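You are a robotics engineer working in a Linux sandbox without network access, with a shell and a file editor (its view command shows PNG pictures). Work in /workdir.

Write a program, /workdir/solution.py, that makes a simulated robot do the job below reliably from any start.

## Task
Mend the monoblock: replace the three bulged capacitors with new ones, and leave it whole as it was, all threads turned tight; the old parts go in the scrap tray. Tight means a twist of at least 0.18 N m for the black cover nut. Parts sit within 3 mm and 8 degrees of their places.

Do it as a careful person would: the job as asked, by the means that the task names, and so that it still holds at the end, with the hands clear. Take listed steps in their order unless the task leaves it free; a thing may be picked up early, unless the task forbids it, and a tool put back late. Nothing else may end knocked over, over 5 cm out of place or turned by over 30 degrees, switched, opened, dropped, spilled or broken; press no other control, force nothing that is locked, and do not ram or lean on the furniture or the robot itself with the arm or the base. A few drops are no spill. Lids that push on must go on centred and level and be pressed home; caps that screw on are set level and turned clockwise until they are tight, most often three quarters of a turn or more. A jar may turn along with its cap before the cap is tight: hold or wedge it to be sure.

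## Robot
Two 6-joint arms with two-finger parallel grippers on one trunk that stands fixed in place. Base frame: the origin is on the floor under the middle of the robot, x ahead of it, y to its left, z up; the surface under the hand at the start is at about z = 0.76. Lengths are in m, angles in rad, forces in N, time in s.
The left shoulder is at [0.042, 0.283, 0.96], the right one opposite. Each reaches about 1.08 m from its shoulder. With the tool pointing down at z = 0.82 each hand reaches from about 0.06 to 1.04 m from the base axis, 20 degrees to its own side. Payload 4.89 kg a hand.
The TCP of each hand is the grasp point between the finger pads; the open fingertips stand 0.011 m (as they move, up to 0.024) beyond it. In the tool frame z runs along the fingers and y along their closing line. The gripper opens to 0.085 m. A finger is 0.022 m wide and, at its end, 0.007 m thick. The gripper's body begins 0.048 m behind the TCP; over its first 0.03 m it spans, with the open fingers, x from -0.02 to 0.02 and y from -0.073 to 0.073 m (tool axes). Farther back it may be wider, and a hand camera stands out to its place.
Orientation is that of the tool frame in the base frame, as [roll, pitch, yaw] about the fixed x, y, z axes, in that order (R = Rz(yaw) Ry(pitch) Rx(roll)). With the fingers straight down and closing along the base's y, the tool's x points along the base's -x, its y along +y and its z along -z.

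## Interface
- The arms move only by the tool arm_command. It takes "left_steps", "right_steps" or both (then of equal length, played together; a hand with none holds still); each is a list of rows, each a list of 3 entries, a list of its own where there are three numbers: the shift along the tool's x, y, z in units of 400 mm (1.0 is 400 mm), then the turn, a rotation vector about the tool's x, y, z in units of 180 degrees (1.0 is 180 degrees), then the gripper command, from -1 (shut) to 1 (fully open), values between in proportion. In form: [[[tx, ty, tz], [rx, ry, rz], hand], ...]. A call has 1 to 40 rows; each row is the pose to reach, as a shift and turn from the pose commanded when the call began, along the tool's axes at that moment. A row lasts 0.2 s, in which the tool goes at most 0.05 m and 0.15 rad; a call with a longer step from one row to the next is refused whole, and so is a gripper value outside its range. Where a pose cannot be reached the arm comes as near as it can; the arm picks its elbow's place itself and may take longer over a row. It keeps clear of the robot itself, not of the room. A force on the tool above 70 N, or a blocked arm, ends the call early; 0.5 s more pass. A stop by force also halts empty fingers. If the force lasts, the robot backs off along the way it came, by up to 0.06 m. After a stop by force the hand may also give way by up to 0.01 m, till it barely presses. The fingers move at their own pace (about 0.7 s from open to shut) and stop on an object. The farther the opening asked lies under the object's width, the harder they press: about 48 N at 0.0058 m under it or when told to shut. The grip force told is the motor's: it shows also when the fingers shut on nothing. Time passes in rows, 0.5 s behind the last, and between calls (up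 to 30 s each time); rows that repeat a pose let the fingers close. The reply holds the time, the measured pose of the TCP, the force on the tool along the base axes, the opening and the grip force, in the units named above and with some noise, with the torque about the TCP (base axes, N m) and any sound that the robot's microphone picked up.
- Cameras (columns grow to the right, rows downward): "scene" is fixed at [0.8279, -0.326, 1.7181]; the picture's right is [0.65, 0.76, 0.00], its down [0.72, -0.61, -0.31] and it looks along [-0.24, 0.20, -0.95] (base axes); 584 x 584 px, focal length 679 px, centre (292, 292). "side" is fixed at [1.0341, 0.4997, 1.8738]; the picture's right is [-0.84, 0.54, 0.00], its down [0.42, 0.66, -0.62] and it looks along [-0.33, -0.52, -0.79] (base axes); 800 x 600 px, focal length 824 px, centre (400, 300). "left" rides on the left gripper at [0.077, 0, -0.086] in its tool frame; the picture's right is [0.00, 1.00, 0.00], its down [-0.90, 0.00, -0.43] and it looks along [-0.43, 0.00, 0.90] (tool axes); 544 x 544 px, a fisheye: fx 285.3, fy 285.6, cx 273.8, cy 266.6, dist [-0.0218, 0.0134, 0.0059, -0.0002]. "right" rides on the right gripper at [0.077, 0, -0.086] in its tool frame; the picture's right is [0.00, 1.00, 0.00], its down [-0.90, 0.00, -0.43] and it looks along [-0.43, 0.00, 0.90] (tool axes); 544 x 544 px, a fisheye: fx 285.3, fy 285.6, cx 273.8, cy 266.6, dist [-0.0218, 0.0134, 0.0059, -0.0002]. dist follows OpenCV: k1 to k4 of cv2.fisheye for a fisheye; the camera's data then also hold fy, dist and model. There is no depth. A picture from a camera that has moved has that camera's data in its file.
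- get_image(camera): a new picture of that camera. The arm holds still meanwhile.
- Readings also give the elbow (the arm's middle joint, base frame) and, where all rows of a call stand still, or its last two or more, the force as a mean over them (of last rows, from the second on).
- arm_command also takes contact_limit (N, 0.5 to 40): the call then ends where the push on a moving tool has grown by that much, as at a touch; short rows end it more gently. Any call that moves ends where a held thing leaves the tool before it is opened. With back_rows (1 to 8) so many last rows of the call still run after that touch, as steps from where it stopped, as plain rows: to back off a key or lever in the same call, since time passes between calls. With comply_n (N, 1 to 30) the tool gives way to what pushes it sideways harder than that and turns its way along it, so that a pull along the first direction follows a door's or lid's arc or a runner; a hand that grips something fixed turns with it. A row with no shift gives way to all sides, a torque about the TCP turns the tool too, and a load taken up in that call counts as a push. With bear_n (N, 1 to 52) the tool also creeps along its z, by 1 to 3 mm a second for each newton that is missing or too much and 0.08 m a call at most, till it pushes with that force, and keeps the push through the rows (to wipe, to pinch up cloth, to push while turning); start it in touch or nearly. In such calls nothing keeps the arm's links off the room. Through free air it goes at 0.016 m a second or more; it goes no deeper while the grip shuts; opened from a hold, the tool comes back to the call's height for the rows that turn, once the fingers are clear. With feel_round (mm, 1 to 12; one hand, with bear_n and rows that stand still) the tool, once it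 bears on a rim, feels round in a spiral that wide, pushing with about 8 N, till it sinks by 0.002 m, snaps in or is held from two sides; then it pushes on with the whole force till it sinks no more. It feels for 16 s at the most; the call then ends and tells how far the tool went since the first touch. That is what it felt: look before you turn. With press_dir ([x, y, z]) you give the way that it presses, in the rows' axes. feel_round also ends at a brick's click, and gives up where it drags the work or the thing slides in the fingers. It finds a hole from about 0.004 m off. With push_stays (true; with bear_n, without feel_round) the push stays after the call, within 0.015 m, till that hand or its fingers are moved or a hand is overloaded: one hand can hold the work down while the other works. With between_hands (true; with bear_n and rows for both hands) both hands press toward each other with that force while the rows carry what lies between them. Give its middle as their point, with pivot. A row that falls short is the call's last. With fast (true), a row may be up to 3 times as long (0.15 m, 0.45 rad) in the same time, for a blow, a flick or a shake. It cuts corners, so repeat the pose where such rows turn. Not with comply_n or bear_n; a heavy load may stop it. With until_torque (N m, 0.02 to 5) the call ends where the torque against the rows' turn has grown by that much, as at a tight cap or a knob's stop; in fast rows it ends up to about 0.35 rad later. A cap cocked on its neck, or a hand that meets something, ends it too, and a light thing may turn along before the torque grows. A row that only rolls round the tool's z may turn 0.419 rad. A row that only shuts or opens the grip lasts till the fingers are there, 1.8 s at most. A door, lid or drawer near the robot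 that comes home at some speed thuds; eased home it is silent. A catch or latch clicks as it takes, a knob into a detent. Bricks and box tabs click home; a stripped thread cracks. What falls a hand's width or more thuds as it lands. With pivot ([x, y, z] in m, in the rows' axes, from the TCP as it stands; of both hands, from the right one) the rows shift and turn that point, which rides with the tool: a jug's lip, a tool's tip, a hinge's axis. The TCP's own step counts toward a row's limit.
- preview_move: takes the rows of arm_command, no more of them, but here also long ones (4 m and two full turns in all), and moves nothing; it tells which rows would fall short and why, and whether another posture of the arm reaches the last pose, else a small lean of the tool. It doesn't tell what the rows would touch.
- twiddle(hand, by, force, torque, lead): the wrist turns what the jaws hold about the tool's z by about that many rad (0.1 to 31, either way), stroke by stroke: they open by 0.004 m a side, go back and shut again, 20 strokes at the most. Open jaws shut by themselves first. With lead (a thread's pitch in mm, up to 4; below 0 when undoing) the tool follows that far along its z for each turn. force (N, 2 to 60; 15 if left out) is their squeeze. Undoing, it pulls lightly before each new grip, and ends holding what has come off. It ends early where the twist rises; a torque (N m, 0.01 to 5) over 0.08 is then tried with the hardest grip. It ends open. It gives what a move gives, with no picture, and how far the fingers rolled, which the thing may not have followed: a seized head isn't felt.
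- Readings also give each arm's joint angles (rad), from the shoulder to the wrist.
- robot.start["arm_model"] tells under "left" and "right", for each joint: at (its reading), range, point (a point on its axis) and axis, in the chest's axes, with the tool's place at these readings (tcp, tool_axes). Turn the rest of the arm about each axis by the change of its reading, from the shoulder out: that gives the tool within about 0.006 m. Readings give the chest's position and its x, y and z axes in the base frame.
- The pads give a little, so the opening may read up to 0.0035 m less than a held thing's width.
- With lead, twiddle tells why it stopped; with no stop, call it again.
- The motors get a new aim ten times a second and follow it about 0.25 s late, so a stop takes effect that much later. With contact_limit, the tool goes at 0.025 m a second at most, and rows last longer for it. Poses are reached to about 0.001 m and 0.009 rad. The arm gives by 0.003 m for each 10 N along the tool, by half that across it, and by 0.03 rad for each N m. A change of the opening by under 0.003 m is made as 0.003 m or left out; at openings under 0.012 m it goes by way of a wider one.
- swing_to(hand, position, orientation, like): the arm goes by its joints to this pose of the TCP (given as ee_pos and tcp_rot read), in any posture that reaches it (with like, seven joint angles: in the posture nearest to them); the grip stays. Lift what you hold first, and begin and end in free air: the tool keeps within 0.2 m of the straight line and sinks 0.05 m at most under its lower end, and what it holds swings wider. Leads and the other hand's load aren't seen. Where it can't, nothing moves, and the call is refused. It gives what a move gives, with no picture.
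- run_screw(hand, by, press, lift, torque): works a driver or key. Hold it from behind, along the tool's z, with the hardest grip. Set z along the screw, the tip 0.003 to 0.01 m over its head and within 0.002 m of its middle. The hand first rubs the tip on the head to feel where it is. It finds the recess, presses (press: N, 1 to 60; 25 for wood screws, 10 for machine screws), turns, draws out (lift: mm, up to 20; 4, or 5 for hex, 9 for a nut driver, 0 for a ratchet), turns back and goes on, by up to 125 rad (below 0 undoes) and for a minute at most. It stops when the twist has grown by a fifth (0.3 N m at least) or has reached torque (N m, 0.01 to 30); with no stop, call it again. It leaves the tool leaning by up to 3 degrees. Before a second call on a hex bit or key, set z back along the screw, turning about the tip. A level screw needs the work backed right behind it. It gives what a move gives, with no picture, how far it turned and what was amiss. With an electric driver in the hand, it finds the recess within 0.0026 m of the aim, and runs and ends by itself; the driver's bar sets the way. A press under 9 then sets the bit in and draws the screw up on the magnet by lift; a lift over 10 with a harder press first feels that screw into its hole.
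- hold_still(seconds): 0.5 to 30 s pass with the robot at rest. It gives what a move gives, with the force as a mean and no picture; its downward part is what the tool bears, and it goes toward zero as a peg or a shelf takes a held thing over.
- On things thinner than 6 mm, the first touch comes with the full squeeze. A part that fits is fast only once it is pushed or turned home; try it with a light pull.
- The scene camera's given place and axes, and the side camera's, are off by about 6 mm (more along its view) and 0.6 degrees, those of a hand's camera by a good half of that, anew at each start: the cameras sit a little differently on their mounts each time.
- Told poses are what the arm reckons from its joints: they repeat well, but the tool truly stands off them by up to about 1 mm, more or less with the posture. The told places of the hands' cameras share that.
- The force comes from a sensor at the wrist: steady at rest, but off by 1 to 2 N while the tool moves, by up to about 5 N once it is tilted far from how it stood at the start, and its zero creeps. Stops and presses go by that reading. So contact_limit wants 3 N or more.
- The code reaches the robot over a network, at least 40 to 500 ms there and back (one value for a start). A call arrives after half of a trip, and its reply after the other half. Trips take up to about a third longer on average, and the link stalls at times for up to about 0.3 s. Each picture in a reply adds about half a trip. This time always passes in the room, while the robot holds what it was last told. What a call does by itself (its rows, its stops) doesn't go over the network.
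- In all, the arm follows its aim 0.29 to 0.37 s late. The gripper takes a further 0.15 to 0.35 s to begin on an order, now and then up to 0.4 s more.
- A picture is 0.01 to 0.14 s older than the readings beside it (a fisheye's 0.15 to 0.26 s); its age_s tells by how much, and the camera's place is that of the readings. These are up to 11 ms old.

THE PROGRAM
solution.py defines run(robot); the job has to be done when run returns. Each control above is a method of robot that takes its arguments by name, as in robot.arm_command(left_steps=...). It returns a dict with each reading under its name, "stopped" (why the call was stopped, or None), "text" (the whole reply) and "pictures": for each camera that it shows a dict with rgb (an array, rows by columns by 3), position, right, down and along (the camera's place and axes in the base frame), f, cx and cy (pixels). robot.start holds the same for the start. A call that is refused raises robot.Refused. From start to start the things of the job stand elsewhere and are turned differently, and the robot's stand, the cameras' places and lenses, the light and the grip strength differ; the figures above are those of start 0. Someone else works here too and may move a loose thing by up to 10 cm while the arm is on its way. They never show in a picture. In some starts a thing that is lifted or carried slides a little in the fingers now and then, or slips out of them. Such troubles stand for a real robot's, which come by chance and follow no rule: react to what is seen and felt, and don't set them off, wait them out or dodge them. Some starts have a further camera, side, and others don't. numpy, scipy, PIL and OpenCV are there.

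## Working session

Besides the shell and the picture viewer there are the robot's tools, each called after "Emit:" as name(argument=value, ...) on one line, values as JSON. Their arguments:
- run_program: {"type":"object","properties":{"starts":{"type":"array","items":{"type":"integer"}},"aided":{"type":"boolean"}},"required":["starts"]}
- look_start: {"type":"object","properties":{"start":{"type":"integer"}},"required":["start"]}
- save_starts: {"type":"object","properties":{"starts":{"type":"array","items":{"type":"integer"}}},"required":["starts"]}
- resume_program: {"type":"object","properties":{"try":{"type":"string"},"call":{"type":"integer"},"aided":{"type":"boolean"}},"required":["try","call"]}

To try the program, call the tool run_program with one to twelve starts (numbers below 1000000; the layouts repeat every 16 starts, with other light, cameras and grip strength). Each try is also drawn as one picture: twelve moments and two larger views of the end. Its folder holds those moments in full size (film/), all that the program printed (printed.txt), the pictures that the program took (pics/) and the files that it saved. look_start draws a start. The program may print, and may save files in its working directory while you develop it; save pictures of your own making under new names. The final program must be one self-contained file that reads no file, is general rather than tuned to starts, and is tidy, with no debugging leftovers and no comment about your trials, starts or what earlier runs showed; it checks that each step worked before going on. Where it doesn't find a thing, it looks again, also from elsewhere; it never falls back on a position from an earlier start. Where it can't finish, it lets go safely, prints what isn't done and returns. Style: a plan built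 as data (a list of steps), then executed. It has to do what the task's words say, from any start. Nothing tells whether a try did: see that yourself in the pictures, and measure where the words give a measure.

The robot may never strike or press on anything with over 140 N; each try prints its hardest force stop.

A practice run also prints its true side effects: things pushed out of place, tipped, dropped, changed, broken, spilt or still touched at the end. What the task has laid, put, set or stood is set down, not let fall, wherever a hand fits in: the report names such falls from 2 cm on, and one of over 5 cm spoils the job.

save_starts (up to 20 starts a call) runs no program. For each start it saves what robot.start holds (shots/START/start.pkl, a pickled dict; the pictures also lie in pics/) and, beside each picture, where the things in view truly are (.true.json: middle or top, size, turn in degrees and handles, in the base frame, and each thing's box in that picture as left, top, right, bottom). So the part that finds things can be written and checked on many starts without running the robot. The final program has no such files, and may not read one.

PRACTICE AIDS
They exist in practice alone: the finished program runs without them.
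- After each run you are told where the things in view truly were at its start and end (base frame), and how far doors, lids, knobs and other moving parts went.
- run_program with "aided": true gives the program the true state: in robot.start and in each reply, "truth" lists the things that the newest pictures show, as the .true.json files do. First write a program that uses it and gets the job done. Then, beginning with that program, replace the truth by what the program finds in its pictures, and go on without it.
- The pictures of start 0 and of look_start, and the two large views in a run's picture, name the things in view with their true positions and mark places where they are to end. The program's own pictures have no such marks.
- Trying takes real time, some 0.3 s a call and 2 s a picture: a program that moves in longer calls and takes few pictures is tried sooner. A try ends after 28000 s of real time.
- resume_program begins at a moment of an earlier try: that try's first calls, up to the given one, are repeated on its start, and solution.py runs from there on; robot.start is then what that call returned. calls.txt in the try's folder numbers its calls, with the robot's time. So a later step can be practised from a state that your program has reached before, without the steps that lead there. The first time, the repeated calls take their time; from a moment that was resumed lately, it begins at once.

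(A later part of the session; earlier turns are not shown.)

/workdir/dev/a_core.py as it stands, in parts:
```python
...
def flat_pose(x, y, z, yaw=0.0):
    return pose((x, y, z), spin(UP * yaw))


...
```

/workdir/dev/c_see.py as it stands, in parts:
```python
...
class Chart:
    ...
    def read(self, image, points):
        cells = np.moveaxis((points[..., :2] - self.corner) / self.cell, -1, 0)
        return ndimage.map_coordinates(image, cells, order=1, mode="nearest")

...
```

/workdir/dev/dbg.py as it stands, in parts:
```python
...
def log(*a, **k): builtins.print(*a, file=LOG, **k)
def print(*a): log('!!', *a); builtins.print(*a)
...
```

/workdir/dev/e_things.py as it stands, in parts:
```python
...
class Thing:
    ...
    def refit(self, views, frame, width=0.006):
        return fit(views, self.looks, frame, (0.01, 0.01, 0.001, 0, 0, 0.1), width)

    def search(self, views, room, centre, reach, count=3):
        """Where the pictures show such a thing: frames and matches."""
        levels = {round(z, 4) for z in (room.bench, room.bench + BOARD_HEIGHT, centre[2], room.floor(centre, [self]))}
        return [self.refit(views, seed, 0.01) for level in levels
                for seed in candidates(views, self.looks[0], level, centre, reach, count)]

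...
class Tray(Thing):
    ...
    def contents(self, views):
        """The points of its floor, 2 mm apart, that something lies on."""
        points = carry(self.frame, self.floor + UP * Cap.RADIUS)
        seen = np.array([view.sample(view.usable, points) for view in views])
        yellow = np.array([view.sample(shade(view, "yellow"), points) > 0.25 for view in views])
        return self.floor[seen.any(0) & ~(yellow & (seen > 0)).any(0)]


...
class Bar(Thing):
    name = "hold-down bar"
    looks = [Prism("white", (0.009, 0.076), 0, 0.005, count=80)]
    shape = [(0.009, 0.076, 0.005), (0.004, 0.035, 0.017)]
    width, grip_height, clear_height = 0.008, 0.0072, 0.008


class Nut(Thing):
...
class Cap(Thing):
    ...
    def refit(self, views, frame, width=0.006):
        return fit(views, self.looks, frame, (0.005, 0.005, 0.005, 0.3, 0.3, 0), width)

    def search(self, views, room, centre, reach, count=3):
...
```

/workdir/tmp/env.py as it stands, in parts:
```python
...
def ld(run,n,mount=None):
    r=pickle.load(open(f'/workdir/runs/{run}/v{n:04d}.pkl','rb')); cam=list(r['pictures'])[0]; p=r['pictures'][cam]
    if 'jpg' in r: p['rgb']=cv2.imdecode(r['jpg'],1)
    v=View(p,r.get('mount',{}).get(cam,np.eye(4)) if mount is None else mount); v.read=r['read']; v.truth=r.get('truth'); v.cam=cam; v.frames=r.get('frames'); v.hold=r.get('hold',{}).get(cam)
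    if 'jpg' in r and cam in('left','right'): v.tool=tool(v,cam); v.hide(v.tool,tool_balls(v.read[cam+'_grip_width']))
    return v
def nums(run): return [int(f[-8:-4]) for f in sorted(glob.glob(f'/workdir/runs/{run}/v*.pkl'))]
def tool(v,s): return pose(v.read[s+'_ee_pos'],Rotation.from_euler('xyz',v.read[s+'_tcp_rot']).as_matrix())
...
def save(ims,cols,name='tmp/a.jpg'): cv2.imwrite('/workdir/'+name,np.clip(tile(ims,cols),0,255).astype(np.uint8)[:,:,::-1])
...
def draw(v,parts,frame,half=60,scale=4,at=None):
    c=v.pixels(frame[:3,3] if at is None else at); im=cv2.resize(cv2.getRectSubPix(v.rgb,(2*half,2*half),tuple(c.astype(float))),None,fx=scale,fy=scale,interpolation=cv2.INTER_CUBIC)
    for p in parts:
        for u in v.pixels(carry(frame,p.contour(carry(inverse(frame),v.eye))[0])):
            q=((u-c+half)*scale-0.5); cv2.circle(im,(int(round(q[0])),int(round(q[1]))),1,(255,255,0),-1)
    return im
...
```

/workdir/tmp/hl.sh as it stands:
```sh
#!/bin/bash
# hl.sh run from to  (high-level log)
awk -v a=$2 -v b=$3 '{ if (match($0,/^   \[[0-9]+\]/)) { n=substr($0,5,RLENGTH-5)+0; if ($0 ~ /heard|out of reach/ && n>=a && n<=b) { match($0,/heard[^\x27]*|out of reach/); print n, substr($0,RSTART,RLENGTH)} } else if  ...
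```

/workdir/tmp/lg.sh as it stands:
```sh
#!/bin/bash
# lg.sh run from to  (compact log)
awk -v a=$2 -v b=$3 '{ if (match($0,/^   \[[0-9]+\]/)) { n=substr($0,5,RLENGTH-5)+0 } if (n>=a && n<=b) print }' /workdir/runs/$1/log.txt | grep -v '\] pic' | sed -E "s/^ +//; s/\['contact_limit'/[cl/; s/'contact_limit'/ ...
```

```bash
cd /workdir && tmp/lg.sh 019_start11 226 252 | cut -c1-130; cat > tmp/t1.py <<'E'
exec(open('/workdir/tmp/env.py').read())
ims=[]; nut=Nut(); bar=Bar()
ns=[n for n in nums('019_start11') if 230<n<275]; print(ns)
for n in ns[:3]:
    v=ld('019_start11',n); ims.append(draw(v,nut.looks,v.tool@v.hold[1],100,1.5)); print([t for t in v.truth if 'nut' in t['name']][0])
for n in (692,694,696):
    v=ld('019_start2',n); f=[f for k,f in v.frames if k.startswith('hold')][0]; ims.append(draw(v,bar.looks,flat_pose(0.7154,0.0083,0.77),150,1))
save(ims,3)
E
python3 tmp/t1.py
```

```text
[226] 414.2 R n3 0.8844 -0.0301 0.8869 y1.447 F 3.9 1.8 -5.3 Tz 0.0 w 0.0232 35.7  
[227] 415.1 R n1 0.8844 -0.0301 0.8869 y1.447 F 4.1 1.8 -2.1 Tz 0.01 w 0.0232 36.9  
holds_fast -> True 
[228] 416.8 R n1 0.8844 -0.0301 0.8869 y1.449 F 0.1 0.5 -0.3 Tz 0.01 w 0.0331 0.1  
[229] 420.5 R n15 0.8815 -0.0266 0.8869 y-0.556 F 0.0 0.2 0.1 Tz 0.01 w 0.0331 0.0  
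[230] 422.6 R n1 0.8819 -0.0253 0.8870 y-0.552 F 2.5 4.7 0.0 Tz 0.0 w 0.0235 36.5  
[231] 426.3 R n15 0.8839 -0.0299 0.8874 y1.441 F 5.2 4.2 0.1 Tz -0.02 w 0.0235 36.7  
[232] 427.2 R n1 0.8839 -0.0299 0.8874 y1.441 F 3.0 2.1 -0.2 Tz -0.02 w 0.0235 37.1  
[233] 428.6 R n3 0.8831 -0.0299 0.8874 y1.441 F 3.0 2.0 -4.8 Tz 0.0 w 0.0235 36.9  
[234] 429.5 R n1 0.8830 -0.0299 0.8874 y1.441 F 3.3 1.7 0.0 Tz 0.0 w 0.0235 36.3  
holds_fast -> True 
[235] 430.8 R n1 0.8827 -0.0299 0.8883 y1.446 F 0.5 0.5 -0.2 Tz 0.03 w 0.0331 0.0  
[236] 434.5 R n15 0.8807 -0.0266 0.8881 y-0.557 F -0.2 0.4 0.0 Tz 0.0 w 0.0336 0.1  
[237] 436.6 R n1 0.8811 -0.0253 0.8882 y-0.555 F 4.9 3.8 0.1 Tz -0.01 w 0.0235 36.7  
[238] 440.3 R n15 0.8832 -0.0295 0.8885 y1.447 F 4.3 5.1 -0.3 Tz 0.0 w 0.0235 36.3  
[239] 441.2 R n1 0.8832 -0.0295 0.8885 y1.447 F 4.2 5.1 -0.7 Tz 0.0 w 0.0235 37.0  
[240] 442.5 R n3 0.8832 -0.0295 0.8885 y1.447 F 3.4 2.8 -5.4 Tz 0.01 w 0.0235 36.5  
[241] 443.4 R n1 0.8832 -0.0295 0.8885 y1.447 F 3.4 2.8 -2.1 Tz 0.0 w 0.0235 36.7  
holds_fast -> True 
[242] 445.1 R n1 0.8832 -0.0295 0.8885 y1.449 F 0.1 0.4 -0.3 Tz 0.03 w 0.0336 0.1  
[243] 448.8 R n15 0.8802 -0.0266 0.8887 y-0.556 F 0.5 0.2 -0.1 Tz 0.02 w 0.0336 0.0  
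[244] 451.0 R n1 0.8805 -0.0250 0.8891 y-0.554 F 4.1 3.6 -0.1 Tz 0.02 w 0.0241 36.3  
[245] 454.7 R n15 0.8822 -0.0300 0.8897 y1.446 F 3.4 1.2 -0.2 Tz 0.02 w 0.0241 36.0  
[246] 455.6 R n1 0.8821 -0.0301 0.8897 y1.449 F 3.3 1.4 0.4 Tz 0.01 w 0.0241 36.1  
[247] 456.9 R n3 0.8801 -0.0302 0.8926 y1.447 F 0.5 0.4 -0.5 Tz 0.02 w 0.0241 36.3  
holds_fast -> False 
[248] 458.2 R n3 0.8805 -0.0302 0.9043 y1.445 F 0.1 0.1 -0.7 Tz 0.0 w 0.0241 36.3 {cl: 15} 
[249] 461.0 R n9 0.7652 0.0276 0.8221 y1.015 F 0.1 0.6 0.2 Tz 0.02 w 0.0241 36.1  
hold cover nut match 0.28 shift [0. 0. 0.] turn [0. 0. 0.]
[251] 462.0 R n1 0.7652 0.0276 0.8223 y1.015 F 0.3 0.7 0.2 Tz 0.03 w 0.0241 36.2  
[252] 463.3 R n3 0.7654 0.0277 0.8080 y1.015 F -0.2 0.1 1.6 Tz 0.03 w 0.0241 36.2 {cl: 5} 
[250, 259, 264, 273]
{'name': 'black cover nut', 'centre': [0.767, 0.029, 0.793], 'size': [0.024, 0.024, 0.014], 'yaw': -91.0, 'tilt': 0, 'foot_top_z': [0.786, 0.8]}
{'name': 'black cover nut', 'centre': [0.768, 0.0, 0.792], 'size': [0.024, 0.024, 0.014], 'yaw': -1.0, 'tilt': 0, 'foot_top_z': [0.785, 0.799]}
{'name': 'black cover nut', 'centre': [0.788, 0.0, 0.793], 'size': [0.024, 0.024, 0.014], 'yaw': -1.0, 'tilt': 0, 'foot_top_z': [0.785, 0.8]}
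```

View /workdir/tmp/a.jpg

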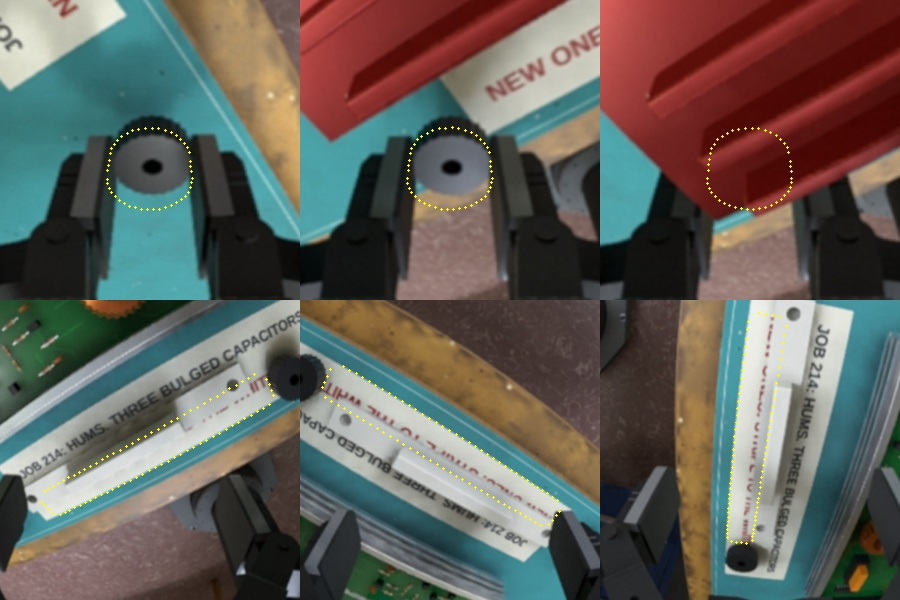

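```bash
cd /workdir && tmp/lg.sh 019_start11 456 470 | cut -c1-150; echo ...; n=$(grep -n "does not come free" runs/019_start11/log.txt | cut -d: -f1); sed -n "$((n-17)),$((n+3))p" runs/019_start11/log.txt | grep -v pic | sed -E "s/^ +//; s/'contact_limit'/cl/" | cut -c1-170; tmp/hl.sh 019_start11 545 617 | grep -v contents
```

```text
[457] 715.5 R n6 0.8922 -0.0737 0.8849 y2.395 F 0.3 0.5 0.6 Tz 0.02 w 0.0853 0.1  
locate right chassis<0.8854 -0.1093 0.7723 y1.3> [0.022 0.042 0.052] ->  
[459] 719.1 R n8 0.9066 -0.0796 0.8642 y1.590 F -0.4 0.5 -0.1 Tz 0.03 w 0.0368 0.0  
sight chassis<0.8854 -0.1093 0.7723 y1.3> -> <0.8849 -0.1093 0.7723 y1.2> m0.67
[461] 720.7 R n2 0.9058 -0.0752 0.8470 y1.592 F 0.2 0.2 0.5 Tz 0.07 w 0.0368 0.2 {cl: 5} 
[462] 721.8 R n2 0.9072 -0.0760 0.8468 y1.590 F 0.2 0.2 0.5 Tz 0.06 w 0.0368 0.0  
[463] 724.1 R n8 0.9075 -0.0724 0.8252 y1.592 F 0.1 0.0 0.5 Tz 0.05 w 0.0368 0.0 {cl: 4.0} 
[464] 726.0 R n1 0.9066 -0.0724 0.8252 y1.592 F -3.1 -0.7 1.5 Tz 0.08 w 0.0249 36.9  
[465] 729.8 L n15 0.8473 -0.0006 0.8620 y-1.026 F -0.6 0.6 -0.3 Tz 0.01 w 0.0 30.3  
[466] 731.1 L n3 0.8599 -0.0217 0.8302 y-1.027 F -0.6 0.8 0.1 Tz -0.03 w 0.0 30.5  
[467] 733.3 L n11 0.8595 -0.0218 0.8201 y-1.027 F 0.2 0.1 0.6 Tz -0.02 w 0.0 30.3 {cl: 4.0} STOP8 the force on the tool changed by as much
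[468] 734.9 L n4 0.8594 -0.0216 0.8201 y-1.028 F -3.5 1.2 14.9 Tz 0.0 w 0.0 30.6  
[469] 736.1 L n3 0.8593 -0.0215 0.8200 y-1.030 F -5.5 1.5 23.0 Tz 0.03 w 0.0 30.2  
[470] 737.2 L n2 0.8593 -0.0215 0.8200 y-1.030 F -6.1 1.9 28.0 Tz 0.0 w 0.0 30.9  
...
[573] 876.2 R n4 0.8269 -0.3245 0.8250 y-1.880 F 0.4 0.0 0.1 Tz 0.02 w 0.0853 0.0  
[575] 878.3 R n6 0.8270 -0.3245 0.8250 y0.126 F 0.4 0.4 -0.1 Tz 0.02 w 0.0853 0.0  
[577] 880.3 R n6 0.8269 -0.3246 0.8249 y2.121 F 0.1 0.4 -0.2 Tz 0.02 w 0.0853 0.1  
locate right bulged capacitor<0.8272 -0.3247 0.7755 y-180.0 z[ 0.99 -0.03 -0.14]> ->  
choose bulged capacitor<0.8272 -0.3247 0.7755 y-180.0 z[ 0.99 -0.03 -0.14]> arr882 arr882 -> (right <-0.0291 -0.0089 0.0000 y-82.6 z[0.99 0.13 0.  ]> 0.0430) cpu 0.4
[579] 883.6 R n6 0.8359 -0.3392 0.8442 y1.524 F 0.0 0.5 -0.2 Tz 0.04 w 0.0435 0.1  
sight bulged capacitor<0.8272 -0.3247 0.7755 y-180.0 z[ 0.99 -0.03 -0.14]> -> <0.8260 -0.3241 0.7755 y-179.1 z[ 0.99 -0.01 -0.14]> m0.48
[581] 885.2 R n2 0.8333 -0.3365 0.8260 y1.524 F 0.5 0.4 0.2 Tz 0.05 w 0.0435 0.1 {cl: 5} 
[582] 886.3 R n2 0.8341 -0.3365 0.8260 y1.524 F 0.0 0.8 0.1 Tz 0.07 w 0.0435 0.0  
[583] 888.6 R n8 0.8309 -0.3340 0.8043 y1.524 F 0.4 0.6 0.4 Tz 0.08 w 0.0435 0.0 {cl: 4.0} 
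[584] 890.7 R n1 0.8309 -0.3340 0.8042 y1.528 F -0.7 1.0 0.4 Tz 0.05 w 0.0304 37.7  
[585] 892.1 R n5 0.8304 -0.3338 0.8043 y1.531 F -2.3 0.5 0.0 Tz 0.22 w 0.0304 37.3 {cl: 15} ["stopped in row 4 (right hand): the force on the tool changed by as much as w
[586] 893.0 R n1 0.8304 -0.3338 0.8043 y1.533 F -5.2 -0.5 -0.2 Tz 0.41 w 0.0304 36.9 {cl: 15} 
!! pull a bulged capacitor and scrap it: the bulged capacitor does not come free
[587] 893.9 R n1 0.8305 -0.3338 0.8043 y1.531 F -5.1 -0.5 -0.1 Tz 0.41 w 0.0304 37.1  
[588] 896.0 R n1 0.8305 -0.3338 0.8044 y1.533 F 0.1 0.5 -0.1 Tz 0.06 w 0.038 0.0  
[589] 898.0 R n6 0.8353 -0.3373 0.8340 y1.524 F 0.1 0.6 -0.4 Tz 0.04 w 0.038 0.1 {cl: 15} 
552 locate right scrap tray<.867 -.441 .772 y-0.2>
558 locate right bulgedC<.827 -.324 .775 y-179.8 z[ 0.99 -0.03 -0.14]>
558 choose bulgedC<.827 -.324 .775 y-179.8 z[ 0.99 -0.03 -0.14]> -> (right <-.030 .000 .000 y-90.0 z[1. 0. 0.]> .043) cpu 0.5
560 sight bulgedC<.827 -.324 .775 y-179.8 z[ 0.99 -0.03 -0.14]> -> <.826 -.324 .775 y-178.6 z[ 0.99 -0.01 -0.14]> m0.56
563 !! pull a bulgedC and scrap it: the fingers did not close on the bulgedC
572 locate right scrap tray<.867 -.441 .772 y-0.3>
578 locate right bulgedC<.827 -.324 .775 y-180.0 z[ 0.99 -0.03 -0.14]>
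578 choose bulgedC<.827 -.324 .775 y-180.0 z[ 0.99 -0.03 -0.14]> -> (right <-.029 -.008 .000 y-82.6 z[0.99 0.13 0. ]> .043) cpu 0.4
580 sight bulgedC<.827 -.324 .775 y-180.0 z[ 0.99 -0.03 -0.14]> -> <.826 -.324 .775 y-179.1 z[ 0.99 -0.01 -0.14]> m0.48
586 !! pull a bulgedC and scrap it: the bulgedC does not come free
595 locate right scrap tray<.866 -.441 .772 y-0.4>
601 locate right bulgedC<.826 -.324 .775 y179.9 z[ 0.99 -0.03 -0.14]>
601 choose bulgedC<.826 -.324 .775 y179.9 z[ 0.99 -0.03 -0.14]> -> (right <-.030 .000 .000 y90.0 z[1. 0. 0.]> .043) cpu 0.5
603 sight bulgedC<.826 -.324 .775 y179.9 z[ 0.99 -0.03 -0.14]> -> None m0.55
603 !! pull a bulgedC and scrap it: the bulgedC is no longer where it was
609 locate right scrap tray<.866 -.441 .772 y-0.5>
615 locate right bulgedC<.826 -.324 .775 y179.8 z[ 0.99 -0.03 -0.15]>
615 choose bulgedC<.826 -.324 .775 y179.8 z[ 0.99 -0.03 -0.15]> -> (right <-.030 .000 .000 y90.0 z[1. 0. 0.]> .043) cpu 0.5
617 sight bulgedC<.826 -.324 .775 y179.8 z[ 0.99 -0.03 -0.15]> -> None m0.51
617 !! pull a bulgedC and scrap it: the bulgedC is no longer where it was
617 !! LEFT 11 t 933.3
```

```bash
cd /workdir && cat > tmp/t1.py <<'E'
exec(open('/workdir/tmp/env.py').read())
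import re
ims=[]; tray=Tray()
for s in (0,2,6,8,11,13):
    L=open(f'runs/019_start{s}/log.txt').read().split('\n'); last=-1; k=0
    for i,l in enumerate(L):
        if l.startswith('   contents'):
            ns=[int(re.search(r'\[(\d+)\]',x).group(1)) for x in L[i-7:i] if '] pic' in x][-3:]
            vs=[ld(f'019_start{s}',n) for n in ns]; tray.frame=[f for k_,f in vs[0].frames if k_=='scrap tray'][0]; tray.frame=tray.refit(vs,tray.frame)[0]
            n=len(tray.contents(vs)); print(s,ns[0],n,end=' | ')
            if k in (1,5):
                v=vs[1]; im=draw(v,tray.looks,tray.frame,150,1); cv2.putText(im,'%d %d n%d'%(s,ns[1],n),(2,14),0,0.5,(255,255,255),1); ims.append(im)
            k+=1
    print()
save(ims,4)
E
python3 tmp/t1.py
```

```text
0 234 0 | 0 274 186 | 0 280 191 | 0 320 336 | 0 326 341 | 0 365 525 | 
2 228 2 | 2 269 166 | 2 275 169 | 2 317 312 | 2 323 307 | 2 361 485 | 
6 235 0 | 6 274 190 | 6 280 180 | 6 318 325 | 6 324 326 | 6 363 358 | 
8 232 0 | 8 272 130 | 8 278 130 | 8 318 275 | 8 324 273 | 8 362 427 | 
11 448 0 | 11 487 77 | 11 528 77 | 11 548 77 | 11 568 77 | 11 591 73 | 11 605 74 | 
13 237 0 | 13 273 192 | 13 279 192 | 13 320 336 | 13 326 340 | 13 364 489 | 
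```

View /workdir/tmp/a.jpg

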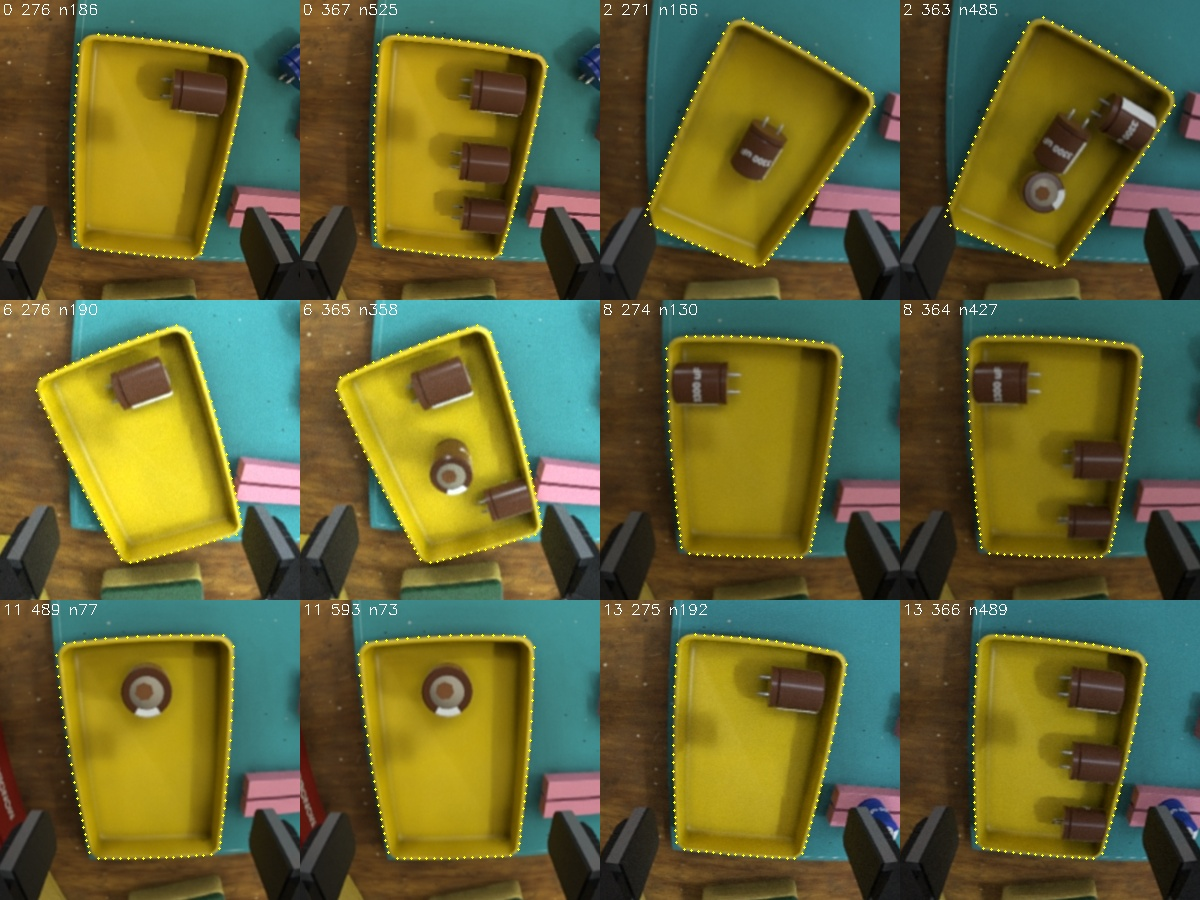

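```bash
cd /workdir && tmp/lg.sh 019_start1 724 796 | grep -v "^locate\|^sight\|^choose" | sed -E 's/ w 0\.0([0-9]{3})/ w\1/; s/\{.until_torque.: 0.12\}/UT/' | cut -c1-110 | tail -62; for s in 1 5 6 8 13; do echo -n "$s: "; grep -B4 "^   tighten" runs/019_start$s/log.txt | grep -oE "Tz [-0-9.]+|-> (True|False)" | tr '\n' ' '; echo; done
```

```text
[740] 1411.1 L n2 0.6179 0.1136 0.8216 y-0.519 F -0.3 0.5 0.8 Tz -0.01 w368 0.0  
[741] 1413.7 L n8 0.6182 0.1133 0.7999 y-0.519 F -1.2 -0.4 0.4 Tz -0.01 w368 0.0 {cl: 4.0} 
[742] 1415.9 L n1 0.6182 0.1133 0.8001 y-0.519 F -1.3 0.1 0.6 Tz 0.0 w 0.024 44.4  
[743] 1417.8 L n5 0.6180 0.1131 0.8187 y-0.519 F -1.1 1.1 0.0 Tz 0.0 w 0.024 43.7 {cl: 15} 
[744] 1423.9 L n25 0.7369 0.0228 0.9089 y2.271 F -1.0 1.1 0.8 Tz -0.02 w 0.024 43.8  
hold cover nut match 0.87 shift [-0.66 -0.    0.54] turn [-0.    0.56 -0.  ]
[746] 1425.5 L n1 0.7375 0.0221 0.9091 y2.271 F -1.0 1.4 0.9 Tz -0.03 w 0.024 44.0  
[747] 1427.4 L n4 0.7377 0.0223 0.8900 y2.271 F -1.1 1.2 0.5 Tz -0.02 w 0.024 44.0 {cl: 5} 
[748] 1428.8 L n2 0.7383 0.0216 0.8880 y2.271 F -0.8 1.1 0.4 Tz 0.01 w 0.024 43.6  
[749] 1430.2 L n2 0.7383 0.0216 0.8880 y2.271 F -0.7 1.2 0.6 Tz 0.0 w 0.024 43.8  
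[750] 1431.6 L n2 0.7375 0.0206 0.8891 y2.271 F -1.0 1.1 -0.1 Tz -0.01 w 0.024 43.4  
[751] 1433.8 L n9 0.7382 0.0217 0.8820 y2.271 F 0.7 3.1 -0.1 Tz 0.03 w 0.024 44.1 {cl: 3.0} STOP7 the force on
lower left <0.7376 0.0217 0.8544 y70.0> -> -0.0013 
[752] 1437.6 L n14 0.7385 0.0222 0.8811 y2.954 F 0.3 5.4 0.6 Tz -0.01 w 0.024 43.7  
[753] 1438.8 L n1 0.7385 0.0222 0.8811 y2.952 F 1.2 2.3 0.7 Tz -0.02 w 0.024 43.8  
[754] 1440.3 L n3 0.7385 0.0222 0.8811 y2.952 F 2.1 2.2 -5.0 Tz -0.03 w 0.024 44.5  
[755] 1441.5 L n1 0.7385 0.0222 0.8811 y2.952 F 1.3 2.7 0.5 Tz -0.02 w 0.024 44.0  
holds_fast -> True 
[756] 1443.0 L n1 0.7376 0.0210 0.8810 y2.957 F -1.4 1.1 0.4 Tz -0.02 w328 0.0  
[757] 1446.8 L n14 0.7381 0.0209 0.8818 y2.273 F -1.2 0.6 0.6 Tz 0.0 w328 0.1  
[758] 1448.5 L n1 0.7384 0.0210 0.8817 y2.271 F -0.8 0.9 0.9 Tz 0.0 w236 39.0  
[759] 1452.5 L n14 0.7387 0.0221 0.8807 y2.953 F 0.4 2.4 0.9 Tz 0.01 w232 39.2 UT 
[760] 1454.0 L n1 0.7380 0.0215 0.8808 y2.953 F -1.4 1.0 1.1 Tz -0.02 w332 0.1  
[761] 1457.8 L n14 0.7378 0.0215 0.8801 y2.280 F -1.4 0.5 0.7 Tz 0.01 w332 0.1  
[762] 1459.5 L n1 0.7382 0.0215 0.8805 y2.277 F -1.5 0.3 1.1 Tz 0.02 w236 38.9  
[763] 1463.2 L n14 0.7384 0.0222 0.8795 y2.954 F 1.3 2.4 0.5 Tz -0.01 w236 38.4 UT 
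[764] 1464.7 L n1 0.7379 0.0213 0.8795 y2.954 F -1.2 1.0 0.0 Tz -0.02 w332 0.0  
[765] 1468.5 L n14 0.7375 0.0212 0.8796 y2.273 F -1.2 0.6 0.4 Tz -0.01 w332 0.1  
[766] 1470.6 L n1 0.7385 0.0214 0.8797 y2.271 F -1.4 1.2 0.7 Tz -0.02 w 0.024 43.3  
[767] 1475.6 L n14 0.7389 0.0220 0.8789 y2.953 F -0.6 2.8 0.2 Tz -0.03 w 0.024 43.5 UT 
[768] 1477.2 L n1 0.7383 0.0213 0.8787 y2.955 F -1.8 0.7 0.1 Tz -0.02 w328 0.1  
[769] 1481.0 L n14 0.7381 0.0212 0.8784 y2.273 F -1.0 0.9 -0.1 Tz 0.02 w328 0.1  
[770] 1482.6 L n1 0.7383 0.0214 0.8784 y2.269 F -1.1 1.4 0.0 Tz 0.02 w236 39.0  
[771] 1486.3 L n14 0.7386 0.0219 0.8778 y2.955 F 0.1 2.6 0.8 Tz 0.01 w236 38.5 UT 
[772] 1488.1 L n1 0.7379 0.0215 0.8775 y2.954 F -1.4 0.6 0.6 Tz 0.0 w332 0.1  
[773] 1491.8 L n14 0.7380 0.0213 0.8770 y2.273 F -2.2 1.1 0.6 Tz -0.01 w332 0.1  
[774] 1493.4 L n1 0.7384 0.0213 0.8772 y2.273 F -1.3 1.8 0.7 Tz 0.01 w236 39.0  
[775] 1497.5 L n14 0.7386 0.0220 0.8765 y2.952 F 0.2 2.4 -0.3 Tz 0.02 w236 39.2 UT 
[776] 1499.3 L n1 0.7384 0.0213 0.8766 y2.953 F -1.3 0.9 0.5 Tz -0.01 w332 0.0  
[777] 1503.1 L n14 0.7382 0.0211 0.8770 y2.276 F -1.2 0.7 1.0 Tz -0.03 w332 0.1  
[778] 1505.4 L n1 0.7386 0.0214 0.8770 y2.275 F -1.3 0.6 0.8 Tz -0.03 w 0.024 43.4  
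[779] 1510.3 L n14 0.7378 0.0224 0.8763 y-1.913 F -3.2 -0.3 1.5 Tz -0.12 w 0.024 44.1 UT STOP12 the torque gre
[780] 1511.9 L n1 0.7386 0.0233 0.8762 y-1.910 F -1.2 0.9 0.5 Tz -0.02 w328 0.0  
[781] 1515.2 L n11 0.7382 0.0233 0.8762 y2.275 F -1.1 0.8 1.0 Tz -0.02 w328 0.1  
[782] 1517.4 L n1 0.7373 0.0226 0.8767 y2.271 F -3.0 -1.8 0.7 Tz -0.06 w 0.024 43.8  
[783] 1519.0 L n3 0.7373 0.0226 0.8767 y2.224 F -2.8 -1.7 0.8 Tz 0.09 w 0.024 43.5  
[784] 1520.5 L n3 0.7374 0.0227 0.8767 y2.165 F -3.6 -2.1 0.8 Tz 0.14 w 0.024 42.9  
[785] 1522.1 L n3 0.7374 0.0227 0.8767 y2.103 F -4.9 -1.8 1.4 Tz 0.16 w 0.024 43.6  
[786] 1523.7 L n3 0.7375 0.0227 0.8766 y2.042 F -3.4 -1.6 1.0 Tz 0.21 w 0.024 43.9  
[787] 1525.2 L n3 0.7375 0.0228 0.8766 y2.009 F -3.8 -1.6 1.7 Tz 0.15 w236 43.1  
[788] 1526.9 L n3 0.7376 0.0229 0.8766 y1.943 F -3.2 -1.6 0.5 Tz 0.08 w236 41.6  
[789] 1528.5 L n3 0.7375 0.0230 0.8766 y1.885 F -4.8 -1.1 0.9 Tz 0.13 w232 41.7  
[790] 1530.0 L n3 0.7376 0.0231 0.8766 y1.824 F -1.0 0.9 0.6 Tz 0.22 w232 41.6  
[791] 1531.5 L n3 0.7376 0.0231 0.8766 y1.797 F -1.9 0.6 1.2 Tz 0.21 w232 41.8  
[792] 1533.1 L n3 0.7376 0.0235 0.8763 y1.756 F -0.1 0.9 -0.1 Tz 0.28 w232 41.5  
[793] 1534.7 L n3 0.7377 0.0235 0.8762 y1.725 F -0.2 0.7 0.2 Tz 0.38 w232 41.6  
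tighten left cover nut<0.7379 0.0223 0.8469 y0.0> -0.0200 -> True 
[794] 1536.3 L n1 0.7377 0.0235 0.8763 y1.714 F -0.7 0.8 0.5 Tz 0.0 w352 0.1  
[795] 1537.6 L n2 0.7382 0.0228 0.9011 y1.714 F -0.5 0.6 0.4 Tz -0.04 w352 0.0  
== step 15 screw a cover nut tight call 795 wall 2760
nut_work cover nut<0.6274 -0.1688 0.7715 y180.0> -> (right 0.0000 2.8000) 
[796] 1541.5 L n14 0.4978 0.4493 1.0502 y0.006 F -1.3 0.4 -0.2 Tz 0.02 w352 0.1  
1: Tz 0.22 Tz 0.21 Tz 0.28 Tz 0.38 -> True Tz 0.11 Tz 0.24 Tz 0.28 Tz 0.28 -> True 
5: Tz 0.28 Tz 0.19 Tz 0.19 Tz 0.14 -> True Tz 0.22 Tz 0.25 Tz 0.26 Tz 0.27 -> True 
6: Tz 0.19 Tz 0.24 Tz 0.27 Tz 0.26 -> True Tz 0.21 Tz 0.23 Tz 0.27 Tz 0.27 -> True 
8: Tz 0.18 Tz 0.27 Tz 0.24 Tz 0.33 -> True Tz 0.1 Tz 0.19 Tz 0.31 Tz 0.35 -> True 
13: Tz 0.27 Tz 0.21 Tz 0.24 Tz 0.33 -> True Tz 0.0 Tz 0.05 Tz 0.21 Tz 0.36 -> True 
```

```bash
cd /workdir && for s in 0 1 2 5 6 8 13; do echo "-- $s"; tmp/hl.sh 019_start$s 0 640 | grep -E "lower|heard|out of" | sed -E 's/^[0-9]+ //; s/lower (r|l)[a-z]+ <[-.0-9]+ [-.0-9]+ ([.0-9]+) [^>]*> ([.0-9]+) -> /\1\2:/; s/heard: //' | tr '\n' ' '; echo; tmp/hl.sh 019_start$s 641 900 | grep -E "lower|heard|out of" | head -9| sed -E 's/^[0-9]+ //; s/lower (r|l)[a-z]+ <[-.0-9]+ [-.0-9]+ ([.0-9]+) [^>]*> ([.0-9]+) -> /\1\2:/; s/heard: //' | tr '\n' ' '; echo; grep -h "^   hold [hc]" runs/019_start$s/log.txt | sed -E 's/ +hold //; s/ turn.*//; s/ +/ /g; s/match//; s/shift//; s/hold-down //;s/cover nut/nut/' | tr '\n' ';'; echo; done
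```

```text
-- 0
r.772:-.000  l.772:-.001  l.772:.000  l.760:.000  pop r.798:-.000  pop r.798:.000  pop r.798:-.000  r.773:-.000  r.800:-.000  r.809:.006  snap r.800:.001  r.808:.005  snap r.785:-.000  r.785:-.000  r.785:.000  r.785:-.000  
r.785:-.000  r.785:-.000  r.785:-.000  r.785:-.000  r.785:-.000  r.785:-.000  
nut  0.72  [0.36 0.02 0.1 ];nut  0.93  [-0.7 -0.02 -0.48];cover  0.96  [-0.02 -0.08 -0.25];bar  0.94  [ 0.27 -0.13 0. ];
-- 1
r.771:-.002  l.771:.002  l.771:.000  l.771:.000  pop r.797:-.000  pop r.797:.000  pop r.797:.000  r.784:.000  r.784:-.000  r.799:.004  r.799:.003  r.807:.007  r.807:.006  r.807:.006  snap r.799:-.000  r.807:.006  snap r.784:-.000  r.799:-.001  
r.807:.006  snap l.825:.002  l.801:.001  lower left <.737 .021 .854 y70.0> -> -.001  lower right <.736 -.145 .853 y2.6> -> -.001  
nut  0.94  [-0.34 0.01 -0.06];nut  0.62  [0.55 0. 0.65];cover  0.92  [0.5 0.07 0.11];bar  0.85  [ 0.03 -0.06 -0.03];bar  0.66  [-0.79 -0.03 0.26];cover  0.87  [-0.35 0.08 -0.24];nut  0.87  [-0.66 -0. 0.54];nut  0.82  [-0.57 -0. 0.35];
-- 2
r.771:.002  l.771:.000  r.759:-.000  r.771:.000  pop r.797:-.000  pop r.797:-.000  pop r.797:-.000  r.784:.001  r.799:.000  r.808:.005  snap r.784:.000  r.799:.005  r.799:.005  r.799:.005  r.799:.004  r.799:.003  r.808:.006  snap r.784:.000  
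r.800:-.002  r.808:.006  snap 
nut  0.38  [ 0.4 -0.01 0.34];nut  0.79  [-0.35 0. 0.7 ];cover  0.73  [-0.86 0.08 -0.25];bar  0.26  [0. 0. 0.];
-- 5
r.771:.000  l.771:-.000  l.771:.000  l.771:.000  pop r.798:-.000  pop r.797:.000  pop r.797:-.000  r.784:.000  r.772:.000  r.800:-.001  r.808:.005  snap r.800:-.001  r.808:.006  snap r.800:-.001  r.808:.007  snap l.825:.000  
l.801:.000  lower left <.788 .021 .855 y11.7> -> -.000  lower right <.787 -.144 .854 y1.2> -> -.001  
nut  0.77  [-1.12 0.02 -0.08];nut  0.96  [-0.76 0. -0.13];cover  0.98  [-0.42 -0.03 -0.32];bar  0.40  [0.73 0.04 0.08];bar  0.84  [-0.16 0.02 -0.27];cover  0.90  [-0.36 -0.05 0.42];nut  0.95  [-0.75 -0. 0.17];nut  0.66  [-0.63 0.02 -0.29];
-- 6
r.772:.000  l.772:-.000  l.772:.000  l.772:.000  pop r.799:-.000  pop r.798:-.000  pop r.798:-.000  r.800:-.001  r.809:.005  r.809:.005  r.809:.006  snap r.800:-.001  r.809:.006  snap r.785:.000  r.800:-.001  r.809:.007  snap l.826:.000  
l.802:.004  l.802:.000  lower left <.738 .072 .855 y43.3> -> -.001  lower right <.738 -.093 .855 y6.1> -> -.001  
nut  0.76  [-0.77 0.01 0.45];nut  0.50  [-0.95 0.01 -0.1 ];cover  0.94  [ 0.2 0.01 -0.1 ];bar  0.96  [0.41 0.1 0.03];bar  0.88  [-0.01 0.05 -0.09];cover  0.90  [ 0.16 0.02 -0.12];cover  0.90  [0.03 0.02 0.01];nut  0.88  [-0.11 0.02 0.35];nut  0.87  [-0.93 0. 0.2 ];
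-- 8
r.772:.000  l.772:-.000  l.772:-.000  l.772:.000  pop r.798:-.000  pop r.798:-.000  pop r.798:-.000  r.784:-.000  r.800:-.000  r.808:.007  snap r.800:-.000  r.809:.007  snap r.784:.000  r.800:-.000  r.808:.005  snap l.825:.000  
l.801:.000  lower left <.788 .023 .854 y71.8> -> -.001  lower right <.787 -.142 .855 y1.3> -> -.001  
nut  0.57  [ 0.26 -0.01 0.67];nut  0.91  [-0.56 0. 0.43];cover  0.93  [-0.5 0.06 -0.03];bar  0.97  [-0.04 0. -0.11];bar  0.83  [-0.24 0.01 -0.41];cover  0.90  [-0.52 0. -0.11];nut  0.89  [-0.72 0.01 0.59];nut  0.83  [-0.34 -0. 0.06];
-- 13
r.772:.001  l.772:-.001  l.772:-.000  l.772:.001  pop r.797:-.000  pop r.798:-.000  pop r.797:.000  r.808:.006  r.808:.006  snap r.784:-.000  r.800:.005  r.800:.004  r.800:.004  r.800:.004  r.800:.003  r.809:.006  r.809:.005  snap r.784:-.001  r.800:-.001  
r.808:.005  snap l.825:.001  l.801:.001  lower left <.790 .077 .855 y75.3> -> -.001  lower right <.791 -.087 .855 y4.9> -> -.001  
nut  0.59  [ 0.37 -0. 0.45];nut  0.82  [-0.74 0.03 -0.25];cover  0.68  [0.29 0.02 0.73];bar  0.62  [ 0.27 0.18 -0.19];bar  0.43  [ 0.38 0.12 -0.09];cover  0.63  [0.01 0.06 0.46];nut  0.78  [-0.31 0.03 0.07];nut  0.82  [-0.2 0.02 0.17];
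```

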